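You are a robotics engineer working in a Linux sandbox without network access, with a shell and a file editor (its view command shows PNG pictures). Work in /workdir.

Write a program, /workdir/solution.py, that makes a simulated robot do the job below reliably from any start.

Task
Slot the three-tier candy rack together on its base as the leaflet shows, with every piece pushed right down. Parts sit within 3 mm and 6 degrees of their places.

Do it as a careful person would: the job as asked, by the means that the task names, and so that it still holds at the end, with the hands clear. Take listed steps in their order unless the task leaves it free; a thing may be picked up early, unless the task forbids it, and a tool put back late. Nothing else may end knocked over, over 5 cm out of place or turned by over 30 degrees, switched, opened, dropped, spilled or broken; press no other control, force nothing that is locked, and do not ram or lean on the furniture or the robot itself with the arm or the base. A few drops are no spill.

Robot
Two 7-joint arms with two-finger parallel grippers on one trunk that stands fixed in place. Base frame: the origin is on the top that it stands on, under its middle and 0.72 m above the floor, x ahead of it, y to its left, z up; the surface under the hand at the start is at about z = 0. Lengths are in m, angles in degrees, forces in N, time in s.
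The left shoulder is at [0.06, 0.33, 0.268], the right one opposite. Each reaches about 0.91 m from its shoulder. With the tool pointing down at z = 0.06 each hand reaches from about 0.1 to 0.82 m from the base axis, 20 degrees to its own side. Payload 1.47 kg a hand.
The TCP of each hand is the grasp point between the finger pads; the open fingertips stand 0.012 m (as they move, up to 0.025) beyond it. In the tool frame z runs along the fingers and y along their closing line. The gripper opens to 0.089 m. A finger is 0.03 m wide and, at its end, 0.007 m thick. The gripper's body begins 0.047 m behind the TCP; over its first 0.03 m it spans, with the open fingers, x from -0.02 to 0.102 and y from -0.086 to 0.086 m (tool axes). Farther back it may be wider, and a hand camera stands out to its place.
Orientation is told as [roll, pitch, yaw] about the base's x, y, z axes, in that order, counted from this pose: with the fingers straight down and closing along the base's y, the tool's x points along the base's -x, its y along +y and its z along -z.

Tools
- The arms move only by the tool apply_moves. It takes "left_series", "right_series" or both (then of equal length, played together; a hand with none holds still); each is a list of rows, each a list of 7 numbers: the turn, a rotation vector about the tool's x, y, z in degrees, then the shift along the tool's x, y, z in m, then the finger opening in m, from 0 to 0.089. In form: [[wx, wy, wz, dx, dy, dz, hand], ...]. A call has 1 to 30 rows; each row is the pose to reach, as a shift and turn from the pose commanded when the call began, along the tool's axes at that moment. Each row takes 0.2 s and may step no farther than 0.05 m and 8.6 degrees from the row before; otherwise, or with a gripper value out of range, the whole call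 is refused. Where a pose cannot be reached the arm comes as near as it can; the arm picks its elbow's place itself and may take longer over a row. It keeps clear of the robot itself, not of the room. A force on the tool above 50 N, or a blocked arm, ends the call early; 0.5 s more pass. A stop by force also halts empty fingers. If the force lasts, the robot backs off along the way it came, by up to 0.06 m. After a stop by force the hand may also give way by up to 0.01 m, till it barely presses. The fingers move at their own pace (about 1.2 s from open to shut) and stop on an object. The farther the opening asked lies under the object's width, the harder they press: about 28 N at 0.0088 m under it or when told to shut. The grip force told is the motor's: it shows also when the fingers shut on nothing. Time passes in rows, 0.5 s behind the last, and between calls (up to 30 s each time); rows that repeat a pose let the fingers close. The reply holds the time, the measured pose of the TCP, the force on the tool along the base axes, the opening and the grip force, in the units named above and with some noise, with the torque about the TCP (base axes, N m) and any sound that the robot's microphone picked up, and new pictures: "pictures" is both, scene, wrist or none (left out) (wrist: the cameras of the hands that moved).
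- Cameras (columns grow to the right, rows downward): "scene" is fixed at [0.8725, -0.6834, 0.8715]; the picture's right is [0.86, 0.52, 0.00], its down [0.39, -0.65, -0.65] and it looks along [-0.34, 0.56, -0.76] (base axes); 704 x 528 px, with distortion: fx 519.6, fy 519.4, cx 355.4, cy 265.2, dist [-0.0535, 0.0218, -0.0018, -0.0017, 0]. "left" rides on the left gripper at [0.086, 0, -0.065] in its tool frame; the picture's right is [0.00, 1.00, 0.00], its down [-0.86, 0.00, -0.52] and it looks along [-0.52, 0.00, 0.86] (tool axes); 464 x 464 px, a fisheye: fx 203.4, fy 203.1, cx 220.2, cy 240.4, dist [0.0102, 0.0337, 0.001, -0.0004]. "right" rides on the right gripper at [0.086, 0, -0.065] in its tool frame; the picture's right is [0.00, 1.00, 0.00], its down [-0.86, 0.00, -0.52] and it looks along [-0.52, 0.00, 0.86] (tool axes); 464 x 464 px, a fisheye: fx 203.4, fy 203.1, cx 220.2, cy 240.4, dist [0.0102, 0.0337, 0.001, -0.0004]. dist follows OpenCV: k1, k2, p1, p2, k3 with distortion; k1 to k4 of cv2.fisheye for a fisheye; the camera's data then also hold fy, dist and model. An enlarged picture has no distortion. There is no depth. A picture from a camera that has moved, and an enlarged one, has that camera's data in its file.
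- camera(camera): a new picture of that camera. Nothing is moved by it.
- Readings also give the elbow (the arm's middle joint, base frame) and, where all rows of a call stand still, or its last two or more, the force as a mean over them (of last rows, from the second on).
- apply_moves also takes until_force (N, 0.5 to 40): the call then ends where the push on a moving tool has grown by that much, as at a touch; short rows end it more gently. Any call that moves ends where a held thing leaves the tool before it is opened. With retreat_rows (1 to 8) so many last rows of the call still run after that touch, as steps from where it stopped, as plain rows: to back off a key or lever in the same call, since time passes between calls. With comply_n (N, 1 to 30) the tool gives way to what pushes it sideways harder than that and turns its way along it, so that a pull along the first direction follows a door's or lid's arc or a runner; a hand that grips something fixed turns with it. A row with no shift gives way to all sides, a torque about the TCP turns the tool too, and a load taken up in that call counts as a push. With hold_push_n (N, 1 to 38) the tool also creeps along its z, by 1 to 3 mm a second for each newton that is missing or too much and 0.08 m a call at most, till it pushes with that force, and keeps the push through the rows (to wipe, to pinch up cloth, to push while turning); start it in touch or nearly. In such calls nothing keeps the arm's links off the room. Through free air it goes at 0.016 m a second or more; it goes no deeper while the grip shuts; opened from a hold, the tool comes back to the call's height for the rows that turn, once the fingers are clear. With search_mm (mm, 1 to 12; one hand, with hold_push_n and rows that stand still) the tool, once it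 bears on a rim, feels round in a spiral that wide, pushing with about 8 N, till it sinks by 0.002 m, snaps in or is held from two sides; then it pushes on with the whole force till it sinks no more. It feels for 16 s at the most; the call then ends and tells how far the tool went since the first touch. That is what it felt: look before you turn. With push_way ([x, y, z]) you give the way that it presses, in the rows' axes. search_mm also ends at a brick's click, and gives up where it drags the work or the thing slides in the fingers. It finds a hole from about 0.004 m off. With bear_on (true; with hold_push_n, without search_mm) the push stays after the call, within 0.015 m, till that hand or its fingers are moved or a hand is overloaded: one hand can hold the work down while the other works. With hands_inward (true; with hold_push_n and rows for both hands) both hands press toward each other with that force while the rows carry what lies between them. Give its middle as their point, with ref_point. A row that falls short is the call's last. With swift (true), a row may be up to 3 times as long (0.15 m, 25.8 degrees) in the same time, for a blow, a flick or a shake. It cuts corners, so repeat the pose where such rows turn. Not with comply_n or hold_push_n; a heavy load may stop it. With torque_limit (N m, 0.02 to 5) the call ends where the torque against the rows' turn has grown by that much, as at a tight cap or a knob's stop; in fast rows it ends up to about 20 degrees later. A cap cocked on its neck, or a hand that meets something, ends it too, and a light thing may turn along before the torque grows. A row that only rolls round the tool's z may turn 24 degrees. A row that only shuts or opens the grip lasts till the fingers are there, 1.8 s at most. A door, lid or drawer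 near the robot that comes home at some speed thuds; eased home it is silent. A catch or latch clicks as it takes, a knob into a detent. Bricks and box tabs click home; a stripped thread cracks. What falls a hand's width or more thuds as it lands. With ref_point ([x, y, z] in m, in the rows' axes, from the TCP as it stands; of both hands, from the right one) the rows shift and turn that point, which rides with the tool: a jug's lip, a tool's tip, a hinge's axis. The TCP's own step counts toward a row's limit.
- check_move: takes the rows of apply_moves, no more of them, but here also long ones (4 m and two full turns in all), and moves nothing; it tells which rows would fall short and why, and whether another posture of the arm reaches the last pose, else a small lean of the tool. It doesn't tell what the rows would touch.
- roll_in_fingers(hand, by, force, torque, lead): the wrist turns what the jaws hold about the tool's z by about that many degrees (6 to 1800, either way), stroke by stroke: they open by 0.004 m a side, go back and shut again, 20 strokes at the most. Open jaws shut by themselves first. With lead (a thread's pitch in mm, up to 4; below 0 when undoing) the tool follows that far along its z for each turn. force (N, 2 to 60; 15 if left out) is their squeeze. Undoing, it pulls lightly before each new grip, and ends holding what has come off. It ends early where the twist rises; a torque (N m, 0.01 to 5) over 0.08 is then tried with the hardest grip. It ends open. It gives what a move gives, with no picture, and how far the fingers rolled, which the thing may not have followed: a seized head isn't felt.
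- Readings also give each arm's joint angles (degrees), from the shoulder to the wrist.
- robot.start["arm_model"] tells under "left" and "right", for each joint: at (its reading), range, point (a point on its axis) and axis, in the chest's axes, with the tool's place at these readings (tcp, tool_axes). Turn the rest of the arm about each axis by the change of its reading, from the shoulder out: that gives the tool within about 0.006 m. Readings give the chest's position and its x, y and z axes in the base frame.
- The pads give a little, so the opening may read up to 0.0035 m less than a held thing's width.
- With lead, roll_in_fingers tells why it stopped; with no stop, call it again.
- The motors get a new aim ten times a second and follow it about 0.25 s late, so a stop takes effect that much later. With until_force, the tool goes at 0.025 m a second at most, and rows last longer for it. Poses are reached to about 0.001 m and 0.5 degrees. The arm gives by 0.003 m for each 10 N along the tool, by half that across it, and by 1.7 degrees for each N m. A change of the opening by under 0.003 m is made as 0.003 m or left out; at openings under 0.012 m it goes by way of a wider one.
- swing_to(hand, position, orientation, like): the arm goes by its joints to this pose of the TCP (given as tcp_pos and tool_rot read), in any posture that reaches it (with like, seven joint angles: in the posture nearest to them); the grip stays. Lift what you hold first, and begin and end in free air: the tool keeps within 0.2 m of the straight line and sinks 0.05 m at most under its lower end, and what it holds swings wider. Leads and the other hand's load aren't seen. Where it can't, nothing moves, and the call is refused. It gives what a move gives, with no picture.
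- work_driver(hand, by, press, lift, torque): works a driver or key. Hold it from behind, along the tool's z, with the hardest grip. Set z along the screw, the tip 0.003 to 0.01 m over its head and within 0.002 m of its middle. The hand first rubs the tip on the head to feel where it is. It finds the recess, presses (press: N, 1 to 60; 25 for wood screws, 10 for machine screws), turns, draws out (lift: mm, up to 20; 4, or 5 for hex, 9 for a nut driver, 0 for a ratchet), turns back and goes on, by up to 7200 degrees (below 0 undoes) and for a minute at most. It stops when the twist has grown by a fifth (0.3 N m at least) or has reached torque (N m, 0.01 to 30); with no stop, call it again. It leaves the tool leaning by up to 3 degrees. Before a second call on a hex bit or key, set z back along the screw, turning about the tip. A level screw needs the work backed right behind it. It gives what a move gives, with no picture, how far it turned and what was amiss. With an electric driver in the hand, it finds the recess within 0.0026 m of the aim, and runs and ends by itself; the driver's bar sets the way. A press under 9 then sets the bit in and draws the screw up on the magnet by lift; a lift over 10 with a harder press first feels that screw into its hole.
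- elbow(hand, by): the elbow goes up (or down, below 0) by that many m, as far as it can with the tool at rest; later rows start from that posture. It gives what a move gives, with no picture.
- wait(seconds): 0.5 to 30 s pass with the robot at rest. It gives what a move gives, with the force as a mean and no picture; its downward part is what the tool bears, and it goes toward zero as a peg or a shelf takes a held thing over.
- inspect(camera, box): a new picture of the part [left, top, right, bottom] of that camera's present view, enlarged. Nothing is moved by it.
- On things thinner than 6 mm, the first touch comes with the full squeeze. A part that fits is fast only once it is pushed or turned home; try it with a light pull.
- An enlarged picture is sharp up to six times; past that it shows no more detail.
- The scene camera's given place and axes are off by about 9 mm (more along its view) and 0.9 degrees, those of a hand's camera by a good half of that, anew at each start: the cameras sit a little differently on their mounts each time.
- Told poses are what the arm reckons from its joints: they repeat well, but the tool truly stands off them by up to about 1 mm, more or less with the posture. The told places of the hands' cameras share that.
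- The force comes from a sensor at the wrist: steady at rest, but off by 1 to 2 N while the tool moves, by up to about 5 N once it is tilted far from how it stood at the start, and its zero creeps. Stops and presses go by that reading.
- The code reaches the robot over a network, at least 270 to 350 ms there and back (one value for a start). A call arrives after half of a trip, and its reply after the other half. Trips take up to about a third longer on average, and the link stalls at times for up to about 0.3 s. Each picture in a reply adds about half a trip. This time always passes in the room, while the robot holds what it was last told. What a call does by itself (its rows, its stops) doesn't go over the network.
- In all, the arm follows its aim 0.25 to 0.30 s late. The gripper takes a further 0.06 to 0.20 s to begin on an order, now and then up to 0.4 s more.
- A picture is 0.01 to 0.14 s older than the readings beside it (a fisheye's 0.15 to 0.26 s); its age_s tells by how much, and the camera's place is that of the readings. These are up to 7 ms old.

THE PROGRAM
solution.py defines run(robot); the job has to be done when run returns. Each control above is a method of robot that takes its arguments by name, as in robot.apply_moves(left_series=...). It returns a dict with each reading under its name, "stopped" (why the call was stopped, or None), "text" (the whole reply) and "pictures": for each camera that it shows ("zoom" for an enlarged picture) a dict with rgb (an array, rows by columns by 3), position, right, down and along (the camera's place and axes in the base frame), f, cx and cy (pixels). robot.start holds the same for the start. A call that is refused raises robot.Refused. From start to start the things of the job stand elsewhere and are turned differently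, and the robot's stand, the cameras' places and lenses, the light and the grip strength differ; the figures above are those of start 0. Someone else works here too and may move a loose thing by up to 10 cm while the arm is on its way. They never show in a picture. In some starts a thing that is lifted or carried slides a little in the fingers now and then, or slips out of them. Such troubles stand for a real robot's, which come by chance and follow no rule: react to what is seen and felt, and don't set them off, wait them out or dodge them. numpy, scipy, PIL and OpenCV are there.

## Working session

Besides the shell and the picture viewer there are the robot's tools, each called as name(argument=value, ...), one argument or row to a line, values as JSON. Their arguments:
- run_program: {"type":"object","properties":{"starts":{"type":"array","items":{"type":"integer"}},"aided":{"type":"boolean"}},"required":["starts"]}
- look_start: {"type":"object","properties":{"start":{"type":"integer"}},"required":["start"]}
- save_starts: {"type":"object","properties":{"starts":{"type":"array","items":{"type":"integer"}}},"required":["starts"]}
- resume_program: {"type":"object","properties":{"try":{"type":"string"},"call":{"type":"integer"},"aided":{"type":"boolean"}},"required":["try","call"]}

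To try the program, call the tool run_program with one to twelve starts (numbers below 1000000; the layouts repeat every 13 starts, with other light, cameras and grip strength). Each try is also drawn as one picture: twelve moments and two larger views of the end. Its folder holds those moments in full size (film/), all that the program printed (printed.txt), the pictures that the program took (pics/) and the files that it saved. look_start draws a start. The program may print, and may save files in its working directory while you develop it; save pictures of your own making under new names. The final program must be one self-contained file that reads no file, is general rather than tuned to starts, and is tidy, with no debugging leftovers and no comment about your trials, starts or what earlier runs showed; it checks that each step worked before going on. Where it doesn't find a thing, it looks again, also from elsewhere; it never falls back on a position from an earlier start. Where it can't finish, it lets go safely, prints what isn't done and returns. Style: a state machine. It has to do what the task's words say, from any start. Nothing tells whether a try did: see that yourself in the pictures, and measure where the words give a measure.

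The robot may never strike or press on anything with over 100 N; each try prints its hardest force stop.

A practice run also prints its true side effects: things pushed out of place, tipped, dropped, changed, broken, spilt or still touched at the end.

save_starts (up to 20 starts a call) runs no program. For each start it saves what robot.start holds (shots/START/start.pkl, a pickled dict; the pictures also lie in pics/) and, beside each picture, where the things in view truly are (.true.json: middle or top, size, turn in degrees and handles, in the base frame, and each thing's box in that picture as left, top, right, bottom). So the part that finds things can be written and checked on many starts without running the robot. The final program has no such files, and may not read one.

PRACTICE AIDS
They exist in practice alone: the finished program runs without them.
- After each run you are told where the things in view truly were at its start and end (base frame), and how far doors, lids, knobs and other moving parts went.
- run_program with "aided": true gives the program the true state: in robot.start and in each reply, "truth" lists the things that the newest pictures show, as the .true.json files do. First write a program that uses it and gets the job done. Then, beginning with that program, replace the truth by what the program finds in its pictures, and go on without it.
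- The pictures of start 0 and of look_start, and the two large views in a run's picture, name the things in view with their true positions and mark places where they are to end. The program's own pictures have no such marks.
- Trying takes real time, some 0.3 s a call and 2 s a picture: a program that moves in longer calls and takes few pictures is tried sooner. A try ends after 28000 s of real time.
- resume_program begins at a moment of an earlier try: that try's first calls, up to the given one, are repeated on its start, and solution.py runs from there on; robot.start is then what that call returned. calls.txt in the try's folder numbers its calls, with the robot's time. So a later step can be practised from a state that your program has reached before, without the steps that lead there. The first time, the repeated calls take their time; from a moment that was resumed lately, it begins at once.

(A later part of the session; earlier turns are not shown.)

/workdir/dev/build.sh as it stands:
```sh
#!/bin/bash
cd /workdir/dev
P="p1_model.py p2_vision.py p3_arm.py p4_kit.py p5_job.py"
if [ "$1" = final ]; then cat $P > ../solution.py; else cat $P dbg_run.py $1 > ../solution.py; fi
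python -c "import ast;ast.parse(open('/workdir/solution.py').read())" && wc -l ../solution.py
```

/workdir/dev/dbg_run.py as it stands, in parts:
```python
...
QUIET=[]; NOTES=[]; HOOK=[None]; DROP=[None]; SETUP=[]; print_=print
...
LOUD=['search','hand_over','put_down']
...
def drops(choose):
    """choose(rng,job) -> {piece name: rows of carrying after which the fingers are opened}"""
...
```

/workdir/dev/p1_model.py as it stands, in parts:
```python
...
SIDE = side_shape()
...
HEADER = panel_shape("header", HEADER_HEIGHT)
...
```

run_program(
  starts=[60,73,61,33,36,37,38],
  aided=true,
)

```text
start 60: the program ran to its end; ended at 983 s after 379 calls; force stops 0; side effects: none; picture: runs/021_start60/film.png
truly, at the start (base frame, m): stepped rack side middle [0.214, -0.15, 0.083], turned 45.0 degrees; stepped rack side middle [0.177, -0.113, 0.083], turned 45.0 degrees; slotted rack shelf middle [0.779, 0.134, 0.029], turned 45.0 degrees; slotted rack shelf middle [0.657, 0.252, 0.029], turned 45.0 degrees; slotted rack shelf middle [0.718, 0.194, 0.029], turned 45.0 degrees; rack lip middle [0.361, -0.297, 0.052], turned 45.0 degrees; rack lip middle [0.324, -0.26, 0.052], turned 45.0 degrees; rack lip middle [0.287, -0.223, 0.052], turned 45.0 degrees; rack header middle [0.25, -0.187, 0.07], turned 45.0 degrees; lane divider middle [0.536, 0.246, 0.033], turned 135.0 degrees; lane divider middle [0.569, 0.279, 0.033], turned 135.0 degrees; lane divider middle [0.6, 0.309, 0.033], turned 136.0 degrees; candy rack base middle [0.481, 0.007, 0.022], turned 45.0 degrees; rack jig board middle [0.481, 0.007, 0.023], turned 45.0 degrees; candy rack leaflet middle [0.575, 0.482, 0.093], turned 152.0 degrees
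truly, at the end (base frame, m): stepped rack side middle [0.409, -0.064, 0.084], turned 135.0 degrees; stepped rack side middle [0.551, 0.078, 0.084], turned 135.0 degrees; slotted rack shelf middle [0.481, 0.007, 0.109], turned 45.0 degrees; slotted rack shelf middle [0.524, -0.037, 0.084], turned 45.0 degrees; slotted rack shelf middle [0.437, 0.051, 0.134], turned 45.0 degrees; rack lip middle [0.546, -0.059, 0.067], turned 45.0 degrees; rack lip middle [0.502, -0.015, 0.092], turned 45.0 degrees; rack lip middle [0.458, 0.029, 0.117], turned 45.0 degrees; rack header middle [0.415, 0.073, 0.16], turned 45.0 degrees; lane divider middle [0.5, -0.06, 0.097], turned 134.0 degrees; lane divider middle [0.547, -0.013, 0.097], turned 134.0 degrees; lane divider middle [0.457, -0.016, 0.122], turned 135.0 degrees; lane divider middle [0.504, 0.031, 0.122], turned 134.0 degrees; lane divider middle [0.437, 0.051, 0.147], turned 134.0 degrees; candy rack leaflet middle [0.57, 0.484, 0.088], turned 152.0 degrees
21 scout  79.2 leaflet [-270.   402.3   84.3] [-120.    0. -163.] cpu 12.4
   MOVED 34 find leaflet lane divider to [-130.5  346.6    4. ] 180 0 by 49
   MOVED 34 find leaflet lane divider to [-130.5  391.9    4. ] 180 0 by 45
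40 shift leaflet 125.7  cpu 0.1
   MOVED 44 scout leaflet candy rack leaflet to [-437.4  387.6   47. ] 198 99 by 169
44 scout leaflet 147.3 leaflet [-436.6  385.8   66. ] [-127.   -0. -161.] cpu 13.8
351 shift leaflet 924.3  cpu 0.1
   MOVED 355 scout leaflet candy rack leaflet to [-274.8  400.4   59. ] 197 94 by 7
355 scout leaflet 947.4 leaflet [-275.   399.9   79.1] [-122.   -0. -163.] cpu 14.7
The rack is assembled.
TRUE worst 1.6 mm, tilt 0, clock 982

start 73: the program ran to its end; ended at 1057 s after 425 calls; force stops 0; side effects: none; picture: runs/021_start73/film.png
truly, at the start (base frame, m): stepped rack side middle [0.214, -0.15, 0.083], turned 45.0 degrees; stepped rack side middle [0.177, -0.113, 0.083], turned 45.0 degrees; slotted rack shelf middle [0.779, 0.134, 0.029], turned 45.0 degrees; slotted rack shelf middle [0.657, 0.252, 0.029], turned 45.0 degrees; slotted rack shelf middle [0.718, 0.194, 0.029], turned 45.0 degrees; rack lip middle [0.361, -0.297, 0.052], turned 45.0 degrees; rack lip middle [0.324, -0.26, 0.052], turned 45.0 degrees; rack lip middle [0.287, -0.223, 0.052], turned 45.0 degrees; rack header middle [0.25, -0.187, 0.07], turned 45.0 degrees; lane divider middle [0.536, 0.246, 0.033], turned 135.0 degrees; lane divider middle [0.569, 0.279, 0.033], turned 135.0 degrees; lane divider middle [0.6, 0.309, 0.033], turned 136.0 degrees; candy rack base middle [0.481, 0.007, 0.022], turned 45.0 degrees; rack jig board middle [0.481, 0.007, 0.023], turned 45.0 degrees; candy rack leaflet middle [0.575, 0.482, 0.093], turned 152.0 degrees
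truly, at the end (base frame, m): stepped rack side middle [0.411, -0.064, 0.084], turned 135.0 degrees; stepped rack side middle [0.552, 0.078, 0.084], turned 135.0 degrees; slotted rack shelf middle [0.481, 0.007, 0.109], turned 45.0 degrees; slotted rack shelf middle [0.525, -0.037, 0.084], turned 45.0 degrees; slotted rack shelf middle [0.438, 0.051, 0.134], turned 45.0 degrees; rack lip middle [0.547, -0.059, 0.067], turned 45.0 degrees; rack lip middle [0.503, -0.015, 0.092], turned 45.0 degrees; rack lip middle [0.459, 0.029, 0.117], turned 45.0 degrees; rack header middle [0.415, 0.073, 0.16], turned 45.0 degrees; lane divider middle [0.502, -0.06, 0.097], turned 135.0 degrees; lane divider middle [0.549, -0.014, 0.097], turned 135.0 degrees; lane divider middle [0.458, -0.016, 0.122], turned 135.0 degrees; lane divider middle [0.505, 0.031, 0.122], turned 135.0 degrees; lane divider middle [0.438, 0.051, 0.147], turned 135.0 degrees; candy rack leaflet middle [0.569, 0.481, 0.088], turned 151.0 degrees
20 scout  72.8 leaflet [-270.1  403.    84. ] [-120.    0. -163.] cpu 14.9
   MOVED 33 find leaflet lane divider to [-130.5  346.6    4. ] 180 0 by 49
   MOVED 33 find leaflet lane divider to [-130.5  391.9    4. ] 180 0 by 45
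39 shift leaflet 120.7  cpu 0.1
   MOVED 43 scout leaflet candy rack leaflet to [-434.6  384.8   47. ] 198 99 by 167
43 scout leaflet 140.7 leaflet [-433.8  382.8   66. ] [-127.    0. -162.] cpu 14.5
divider 5: it slipped out of the fingers
   MOVED 320 search divider 5 lane divider to [  1.7 174.8 -12. ] -9 90 by 137
320 search divider 5 819.1 l [  0.4 165.5  -9.7] [ 92.  -1. 171.] loose true-est [-0.2  0.4 -2. ] tilt 90 cpu 23.1
347 hand_over divider 5 871.1 r [-69.5 -72.4 316.5] [46. -0. 45.] loose true-est [-1.3  0.   0.2] tilt 46 grip 7 w6 direct cpu 0.6
divider 5: it stops 11 mm above its seat
397 shift leaflet 1003.0  cpu 0.1
   MOVED 401 scout leaflet candy rack leaflet to [-273.4  397.5   59. ] 196 94 by 8
401 scout leaflet 1024.8 leaflet [-273.3  397.8   78.6] [-122.    0. -163.] cpu 15.5
The rack is assembled.
TRUE worst 0.9 mm, tilt 0, clock 1056

start 61: the program ran to its end; ended at 943 s after 372 calls; force stops 0; side effects: none; picture: runs/021_start61/film.png
truly, at the start (base frame, m): stepped rack side middle [0.214, -0.15, 0.083], turned 45.0 degrees; stepped rack side middle [0.177, -0.113, 0.083], turned 45.0 degrees; slotted rack shelf middle [0.779, 0.132, 0.029], turned 45.0 degrees; slotted rack shelf middle [0.659, 0.253, 0.029], turned 45.0 degrees; slotted rack shelf middle [0.719, 0.193, 0.029], turned 45.0 degrees; rack lip middle [0.361, -0.297, 0.052], turned 45.0 degrees; rack lip middle [0.324, -0.261, 0.052], turned 45.0 degrees; rack lip middle [0.287, -0.224, 0.052], turned 45.0 degrees; rack header middle [0.251, -0.187, 0.07], turned 45.0 degrees; lane divider middle [0.537, 0.245, 0.033], turned 135.0 degrees; lane divider middle [0.57, 0.278, 0.033], turned 135.0 degrees; lane divider middle [0.603,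 0.31, 0.033], turned 135.0 degrees; lane divider middle [0.636, 0.342, 0.033], turned 135.0 degrees; lane divider middle [0.665, 0.37, 0.036], turned 137.0 degrees; candy rack base middle [0.481, 0.006, 0.022], turned 45.0 degrees; rack jig board middle [0.482, 0.006, 0.023], turned 45.0 degrees
truly, at the end (base frame, m): stepped rack side middle [0.41, -0.065, 0.084], turned 135.0 degrees; stepped rack side middle [0.552, 0.076, 0.084], turned 135.0 degrees; slotted rack shelf middle [0.481, 0.006, 0.109], turned 45.0 degrees; slotted rack shelf middle [0.524, -0.038, 0.084], turned 45.0 degrees; slotted rack shelf middle [0.438, 0.05, 0.134], turned 45.0 degrees; rack lip middle [0.547, -0.06, 0.067], turned 45.0 degrees; rack lip middle [0.503, -0.016, 0.092], turned 45.0 degrees; rack lip middle [0.459, 0.028, 0.117], turned 45.0 degrees; rack header middle [0.416, 0.071, 0.16], turned 45.0 degrees; lane divider middle [0.501, -0.062, 0.097], turned 135.0 degrees; lane divider middle [0.548, -0.015, 0.097], turned 135.0 degrees; lane divider middle [0.458, -0.017, 0.122], turned 135.0 degrees; lane divider middle [0.505, 0.029, 0.122], turned 135.0 degrees; lane divider middle [0.438, 0.05, 0.147], turned 135.0 degrees; candy rack leaflet middle [0.742, 0.465, 0.247], turned -137.0 degrees
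20 scout  73.5 leaflet [-145.9  518.9  221. ] [-34.  34. -98.] cpu 13.1
40 shift leaflet 118.8  cpu 0.1
   MOVED 44 scout leaflet candy rack leaflet to [-356.1  476.   196. ] -93 33 by 238
44 scout leaflet 136.3 leaflet [-377.9  474.1  198.7] [-30.  33. -93.] cpu 15.6
   MOVED 274 find divider 3 lane divider to [-128.4  392.6    4. ] 180 0 by 7
343 shift leaflet 890.8  cpu 0.1
   MOVED 347 scout leaflet candy rack leaflet to [-139.7  508.6  218. ] -92 31 by 20
347 scout leaflet 910.0 leaflet [-162.1  507.9  219. ] [-31.  31. -92.] cpu 16.2
The rack is assembled.
TRUE worst 1.4 mm, tilt 0, clock 942

start 33: the program ran to its end; ended at 909 s after 373 calls; force stops 0; side effects: none; picture: runs/021_start33/film.png
truly, at the start (base frame, m): stepped rack side middle [0.214, -0.15, 0.083], turned 45.0 degrees; stepped rack side middle [0.177, -0.113, 0.083], turned 45.0 degrees; slotted rack shelf middle [0.779, 0.134, 0.029], turned 45.0 degrees; slotted rack shelf middle [0.658, 0.254, 0.029], turned 45.0 degrees; slotted rack shelf middle [0.718, 0.194, 0.029], turned 45.0 degrees; rack lip middle [0.361, -0.297, 0.052], turned 45.0 degrees; rack lip middle [0.324, -0.26, 0.052], turned 45.0 degrees; rack lip middle [0.287, -0.223, 0.052], turned 45.0 degrees; rack header middle [0.25, -0.187, 0.07], turned 45.0 degrees; lane divider middle [0.536, 0.246, 0.033], turned 135.0 degrees; lane divider middle [0.569, 0.279, 0.033], turned 135.0 degrees; lane divider middle [0.601, 0.311, 0.033], turned 135.0 degrees; lane divider middle [0.634, 0.344, 0.033], turned 135.0 degrees; lane divider middle [0.666, 0.376, 0.033], turned 135.0 degrees; candy rack leaflet middle [0.473, 0.504, 0.133], turned 43.0 degrees; candy rack base middle [0.481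, 0.007, 0.022], turned 45.0 degrees
truly, at the end (base frame, m): stepped rack side middle [0.419, -0.069, 0.084], turned 136.0 degrees; stepped rack side middle [0.558, 0.075, 0.084], turned 136.0 degrees; slotted rack shelf middle [0.489, 0.003, 0.109], turned 46.0 degrees; slotted rack shelf middle [0.533, -0.04, 0.084], turned 46.0 degrees; slotted rack shelf middle [0.444, 0.046, 0.134], turned 46.0 degrees; rack lip middle [0.555, -0.061, 0.067], turned 46.0 degrees; rack lip middle [0.511, -0.018, 0.092], turned 46.0 degrees; rack lip middle [0.466, 0.025, 0.117], turned 46.0 degrees; rack header middle [0.422, 0.067, 0.16], turned 46.0 degrees; lane divider middle [0.511, -0.064, 0.097], turned 136.0 degrees; lane divider middle [0.556, -0.016, 0.097], turned 136.0 degrees; lane divider middle [0.466, -0.021, 0.122], turned 136.0 degrees; lane divider middle [0.512, 0.027, 0.122], turned 136.0 degrees; lane divider middle [0.444, 0.046, 0.147], turned 136.0 degrees; candy rack leaflet middle [0.473, 0.504, 0.133], turned 43.0 degrees
21 scout  73.6 leaflet [-338.6  344.9  103.6] [-29.  -0.  88.] cpu 14.1
left side: it slipped out of the fingers
   MOVED 43 search left side stepped rack side to [-16.  -18.2   5. ] 157 90 by 292
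43 search left side 144.8 l [-36.7 -69.5   4.9] [-90.   0. -23.] loose true-est [-0.4  0.5  0. ] tilt 90 cpu 28.5
71 hand_over left side 202.0 r [-94.8 -82.9 307.6] [ -46.    1. -134.] loose true-est [-1.   1.5 -0.5] tilt 46 grip 8 w9 direct cpu 1.3
   PUSH transport divider 2 right 0.04258750090491054 None [-20.3  -0.8  -0.7]
   BOARD 283 [ 8.5  2.   0.   0.  -0.   1. ]
divider 2: the board has been moved
The rack is assembled.
TRUE worst 1.5 mm, tilt 0, clock 908

start 36: the program ran to its end; ended at 768 s after 319 calls; force stops 0; side effects: none; picture: runs/021_start36/film.png
truly, at the start (base frame, m): stepped rack side middle [0.457, -0.355, 0.083], turned 90.0 degrees; stepped rack side middle [0.405, -0.355, 0.083], turned 90.0 degrees; slotted rack shelf middle [0.656, 0.245, 0.029], turned 90.0 degrees; slotted rack shelf middle [0.486, 0.245, 0.029], turned 90.0 degrees; slotted rack shelf middle [0.571, 0.245, 0.029], turned 90.0 degrees; rack lip middle [0.665, -0.355, 0.052], turned 90.0 degrees; rack lip middle [0.613, -0.355, 0.052], turned 90.0 degrees; rack lip middle [0.561, -0.355, 0.052], turned 90.0 degrees; rack header middle [0.509, -0.355, 0.07], turned 90.0 degrees; lane divider middle [0.405, 0.153, 0.033], turned 180.0 degrees; lane divider middle [0.405, 0.199, 0.033], turned 180.0 degrees; lane divider middle [0.405, 0.245, 0.033], turned 180.0 degrees; lane divider middle [0.405, 0.291, 0.033], turned 180.0 degrees; lane divider middle [0.405, 0.337, 0.033], turned 180.0 degrees; candy rack leaflet middle [0.244, 0.241, 0.133], turned 91.0 degrees; candy rack base middle [0.535, -0.055, 0.022], turned 90.0 degrees
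truly, at the end (base frame, m): stepped rack side middle [0.535, -0.155, 0.084], turned -180.0 degrees; stepped rack side middle [0.535, 0.045, 0.084], turned -180.0 degrees; slotted rack shelf middle [0.535, -0.055, 0.109], turned 90.0 degrees; slotted rack shelf middle [0.597, -0.055, 0.084], turned 90.0 degrees; slotted rack shelf middle [0.473, -0.056, 0.134], turned 90.0 degrees; rack lip middle [0.628, -0.055, 0.067], turned 90.0 degrees; rack lip middle [0.566, -0.055, 0.092], turned 90.0 degrees; rack lip middle [0.504, -0.055, 0.117], turned 90.0 degrees; rack header middle [0.442, -0.055, 0.16], turned 90.0 degrees; lane divider middle [0.597, -0.088, 0.097], turned 180.0 degrees; lane divider middle [0.597, -0.022, 0.097], turned -180.0 degrees; lane divider middle [0.535, -0.089, 0.122], turned 180.0 degrees; lane divider middle [0.535, -0.023, 0.122], turned -180.0 degrees; lane divider middle [0.473, -0.056, 0.147], turned -180.0 degrees; painted trim middle [0.37, 0.76, 0.189], turned -90.0 degrees; routing template middle [0.22, 0.76, 0.189], turned -90.0 degrees
20 scout  74.2 leaflet [-270.9  296.2  104.7] [-30.  -0.  91.] true-est [ 0.1  0.2 -0.6] tilt 0 cpu 13.4
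   PUSH transport lip 3 left 0.05175664405611234 stopped in row 11 (left hand): the force on the tool changed by as much as was asked; the commanded pose now lies on the row's line, as far along as the tool got [-0.5  0.1 -0.4]
The rack is assembled.
TRUE worst 1.3 mm, tilt 0, clock 767

start 37: the program ran to its end; ended at 797 s after 328 calls; force stops 0; side effects: none; picture: runs/021_start37/film.png
truly, at the start (base frame, m): stepped rack side middle [0.214, -0.15, 0.083], turned 45.0 degrees; stepped rack side middle [0.177, -0.113, 0.083], turned 45.0 degrees; slotted rack shelf middle [0.779, 0.134, 0.029], turned 45.0 degrees; slotted rack shelf middle [0.658, 0.254, 0.029], turned 45.0 degrees; slotted rack shelf middle [0.718, 0.194, 0.029], turned 45.0 degrees; rack lip middle [0.361, -0.297, 0.052], turned 45.0 degrees; rack lip middle [0.324, -0.26, 0.052], turned 45.0 degrees; rack lip middle [0.287, -0.223, 0.052], turned 45.0 degrees; rack header middle [0.25, -0.187, 0.07], turned 45.0 degrees; lane divider middle [0.536, 0.246, 0.033], turned 135.0 degrees; lane divider middle [0.569, 0.279, 0.033], turned 135.0 degrees; lane divider middle [0.601, 0.311, 0.033], turned 135.0 degrees; lane divider middle [0.634, 0.344, 0.033], turned 135.0 degrees; lane divider middle [0.666, 0.376, 0.033], turned 135.0 degrees; candy rack base middle [0.481, 0.007, 0.022], turned 45.0 degrees; rack jig board middle [0.481, 0.007, 0.023], turned 45.0 degrees
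truly, at the end (base frame, m): stepped rack side middle [0.41, -0.063, 0.084], turned 135.0 degrees; stepped rack side middle [0.551, 0.078, 0.084], turned 135.0 degrees; slotted rack shelf middle [0.481, 0.007, 0.109], turned 45.0 degrees; slotted rack shelf middle [0.525, -0.036, 0.084], turned 45.0 degrees; slotted rack shelf middle [0.437, 0.052, 0.134], turned 45.0 degrees; rack lip middle [0.547, -0.058, 0.067], turned 45.0 degrees; rack lip middle [0.503, -0.014, 0.092], turned 45.0 degrees; rack lip middle [0.459, 0.029, 0.117], turned 45.0 degrees; rack header middle [0.415, 0.073, 0.16], turned 45.0 degrees; lane divider middle [0.502, -0.06, 0.097], turned 135.0 degrees; lane divider middle [0.549, -0.013, 0.097], turned 135.0 degrees; lane divider middle [0.458, -0.016, 0.122], turned 135.0 degrees; lane divider middle [0.505, 0.031, 0.122], turned 135.0 degrees; lane divider middle [0.437, 0.052, 0.147], turned 135.0 degrees; candy rack leaflet middle [0.482, 0.501, 0.133], turned 35.0 degrees
21 scout  77.5 leaflet [-328.8  345.9  103.3] [-29.  -0.  79.] cpu 13.5
   PUSH transport lip 3 left 0.04781681912780792 stopped in row 11 (left hand): the force on the tool changed by as much as was asked; the commanded pose now lies on the row's line, as far along as the tool got [-0.8 -0.8  0.8]
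The rack is assembled.
TRUE worst 1.4 mm, tilt 0, clock 796

start 38: the program ran to its end; ended at 800 s after 318 calls; force stops 0; side effects: none; picture: runs/021_start38/film.png
truly, at the start (base frame, m): stepped rack side middle [0.457, -0.355, 0.083], turned 90.0 degrees; stepped rack side middle [0.405, -0.355, 0.083], turned 90.0 degrees; slotted rack shelf middle [0.656, 0.245, 0.029], turned 90.0 degrees; slotted rack shelf middle [0.486, 0.245, 0.029], turned 90.0 degrees; slotted rack shelf middle [0.571, 0.245, 0.029], turned 90.0 degrees; rack lip middle [0.665, -0.355, 0.052], turned 90.0 degrees; rack lip middle [0.613, -0.355, 0.052], turned 90.0 degrees; rack lip middle [0.561, -0.355, 0.052], turned 90.0 degrees; rack header middle [0.509, -0.355, 0.07], turned 90.0 degrees; lane divider middle [0.405, 0.153, 0.033], turned 180.0 degrees; lane divider middle [0.405, 0.199, 0.033], turned 180.0 degrees; lane divider middle [0.405, 0.245, 0.033], turned 180.0 degrees; lane divider middle [0.405, 0.291, 0.033], turned 180.0 degrees; lane divider middle [0.405, 0.337, 0.033], turned 180.0 degrees; candy rack leaflet middle [0.241, 0.255, 0.133], turned 90.0 degrees; candy rack base middle [0.535, -0.055, 0.022], turned 90.0 degrees
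truly, at the end (base frame, m): stepped rack side middle [0.535, -0.155, 0.084], turned 180.0 degrees; stepped rack side middle [0.535, 0.045, 0.084], turned 180.0 degrees; slotted rack shelf middle [0.535, -0.056, 0.109], turned 90.0 degrees; slotted rack shelf middle [0.597, -0.055, 0.084], turned 90.0 degrees; slotted rack shelf middle [0.473, -0.056, 0.134], turned 90.0 degrees; rack lip middle [0.628, -0.056, 0.067], turned 90.0 degrees; rack lip middle [0.566, -0.055, 0.092], turned 90.0 degrees; rack lip middle [0.504, -0.055, 0.117], turned 90.0 degrees; rack header middle [0.442, -0.055, 0.16], turned 90.0 degrees; lane divider middle [0.597, -0.088, 0.097], turned -180.0 degrees; lane divider middle [0.597, -0.022, 0.097], turned -180.0 degrees; lane divider middle [0.535, -0.089, 0.122], turned -180.0 degrees; lane divider middle [0.535, -0.023, 0.122], turned 180.0 degrees; lane divider middle [0.473, -0.056, 0.147], turned -179.0 degrees; painted trim middle [0.37, 0.76, 0.189], turned -90.0 degrees; routing template middle [0.22, 0.76, 0.189], turned -90.0 degrees
20 scout  77.4 leaflet [-274.2  310.7  105.1] [-29.  -0.  90.] true-est [ 0.4 -0.7 -1.1] tilt 0 cpu 13.1
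   PUSH transport lip 2 left 0.04481384530681315 stopped in row 11 (left hand): the force on the tool changed by as much as was asked; the commanded pose now lies on the row's line, as far along as the tool got [-0.9  0.1 -0.2]
The rack is assembled.
TRUE worst 1.3 mm, tilt 0, clock 799
```

```bash
cd /workdir/dev; cat t33.py; python t33.py '02[01]_*'; cat x2.py
```

```text
exec(open('replay.py').read())
for path in sorted(glob.glob('../runs/%s/log.pkl'%sys.argv[1])):
    run=path.split('/')[2]; log,states,ms=load(run)
    for n,(name,tag,kw,r) in enumerate(log):
        if r.get('stopped') and 'left the tool' in r['text']+str(r['stopped']):
            h='left' if 'left_series' in kw else 'right'; st=state_at(states,n)
            print(run,n,tag,len(kw.get(h+'_series',[])),(carry(inverse(st['cal'][h][1]),r[h+'_tcp_pos'])/MM).round(),r['stopped'][:70],[ (l[1][:5],l[3].get('clock')) for l in log[n-3:n+1]])
020_start27 41 transport left side 17 [ -87. -169.  249.] stopped in row 7 (right hand): the held thing left the tool; the comma [('grasp', 111.8), ('lift ', 114.3), ('lift ', 116.0), ('trans', 118.2)]
020_start27 157 lift shelf 3 4 [ 37. 300. 151.] stopped in row 4 (left hand): the held thing left the tool; the comman [('grasp', 399.5), ('grasp', 401.2), ('lift ', 403.7), ('lift ', 405.4)]
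020_start31 191 lift header 4 [ -27. -301.  242.] stopped in row 4 (right hand): the held thing left the tool; the comma [('grasp', 479.9), ('grasp', 481.6), ('lift ', 484.0), ('lift ', 485.5)]
020_start32 56 lift right side 8 [ -79. -300.  122.] stopped in row 8 (right hand): the held thing left the tool; the comma [('appro', 149.0), ('grasp', 153.0), ('grasp', 154.5), ('lift ', 157.3)]
020_start32 201 lift lip 2 8 [  78. -302.  106.] stopped in row 8 (right hand): the held thing left the tool; the comma [('appro', 518.3), ('grasp', 522.3), ('grasp', 523.9), ('lift ', 526.8)]
020_start48 219 lift header 4 [ -26. -301.  237.] stopped in row 4 (right hand): the held thing left the tool; the comma [('grasp', 538.6), ('grasp', 540.2), ('lift ', 542.7), ('lift ', 544.3)]
020_start48 325 transport divider 4 15 [-105.  291.  231.] stopped in row 5 (left hand): the held thing left the tool; the comman [('grasp', 782.3), ('lift ', 784.8), ('lift ', 786.4), ('trans', 788.4)]
021_start33 41 transport left side 17 [-33.  -0. 249.] stopped in row 12 (right hand): the held thing left the tool; the comm [('grasp', 104.5), ('lift ', 107.0), ('lift ', 108.6), ('trans', 111.9)]
021_start73 318 transport divider 5 18 [-83. 130. 263.] stopped in row 13 (left hand): the held thing left the tool; the comma [('grasp', 781.8), ('lift ', 784.2), ('lift ', 785.9), ('trans', 789.3)]
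drops(lambda rng,job:{p.name:int(rng.integers(8,36)) for p in job.pieces if rng.random()<(0.12 if p.shape is SIDE else 0.5 if p.shape is HEADER else 0.28)})
LOUD[:]=['scout']
```

```bash
cd /workdir/dev; cat > x2.py <<'E'
drops(lambda rng,job:{p.name:int(rng.integers(10,34)) for p in job.pieces if rng.random()<(0.25 if p.shape is SIDE else 0.4 if p.shape is HEADER else 0.25)})
LOUD[:]=[]
QUIET.append(1)
E
./build.sh x2.py
```

```text
1961 ../solution.py
```

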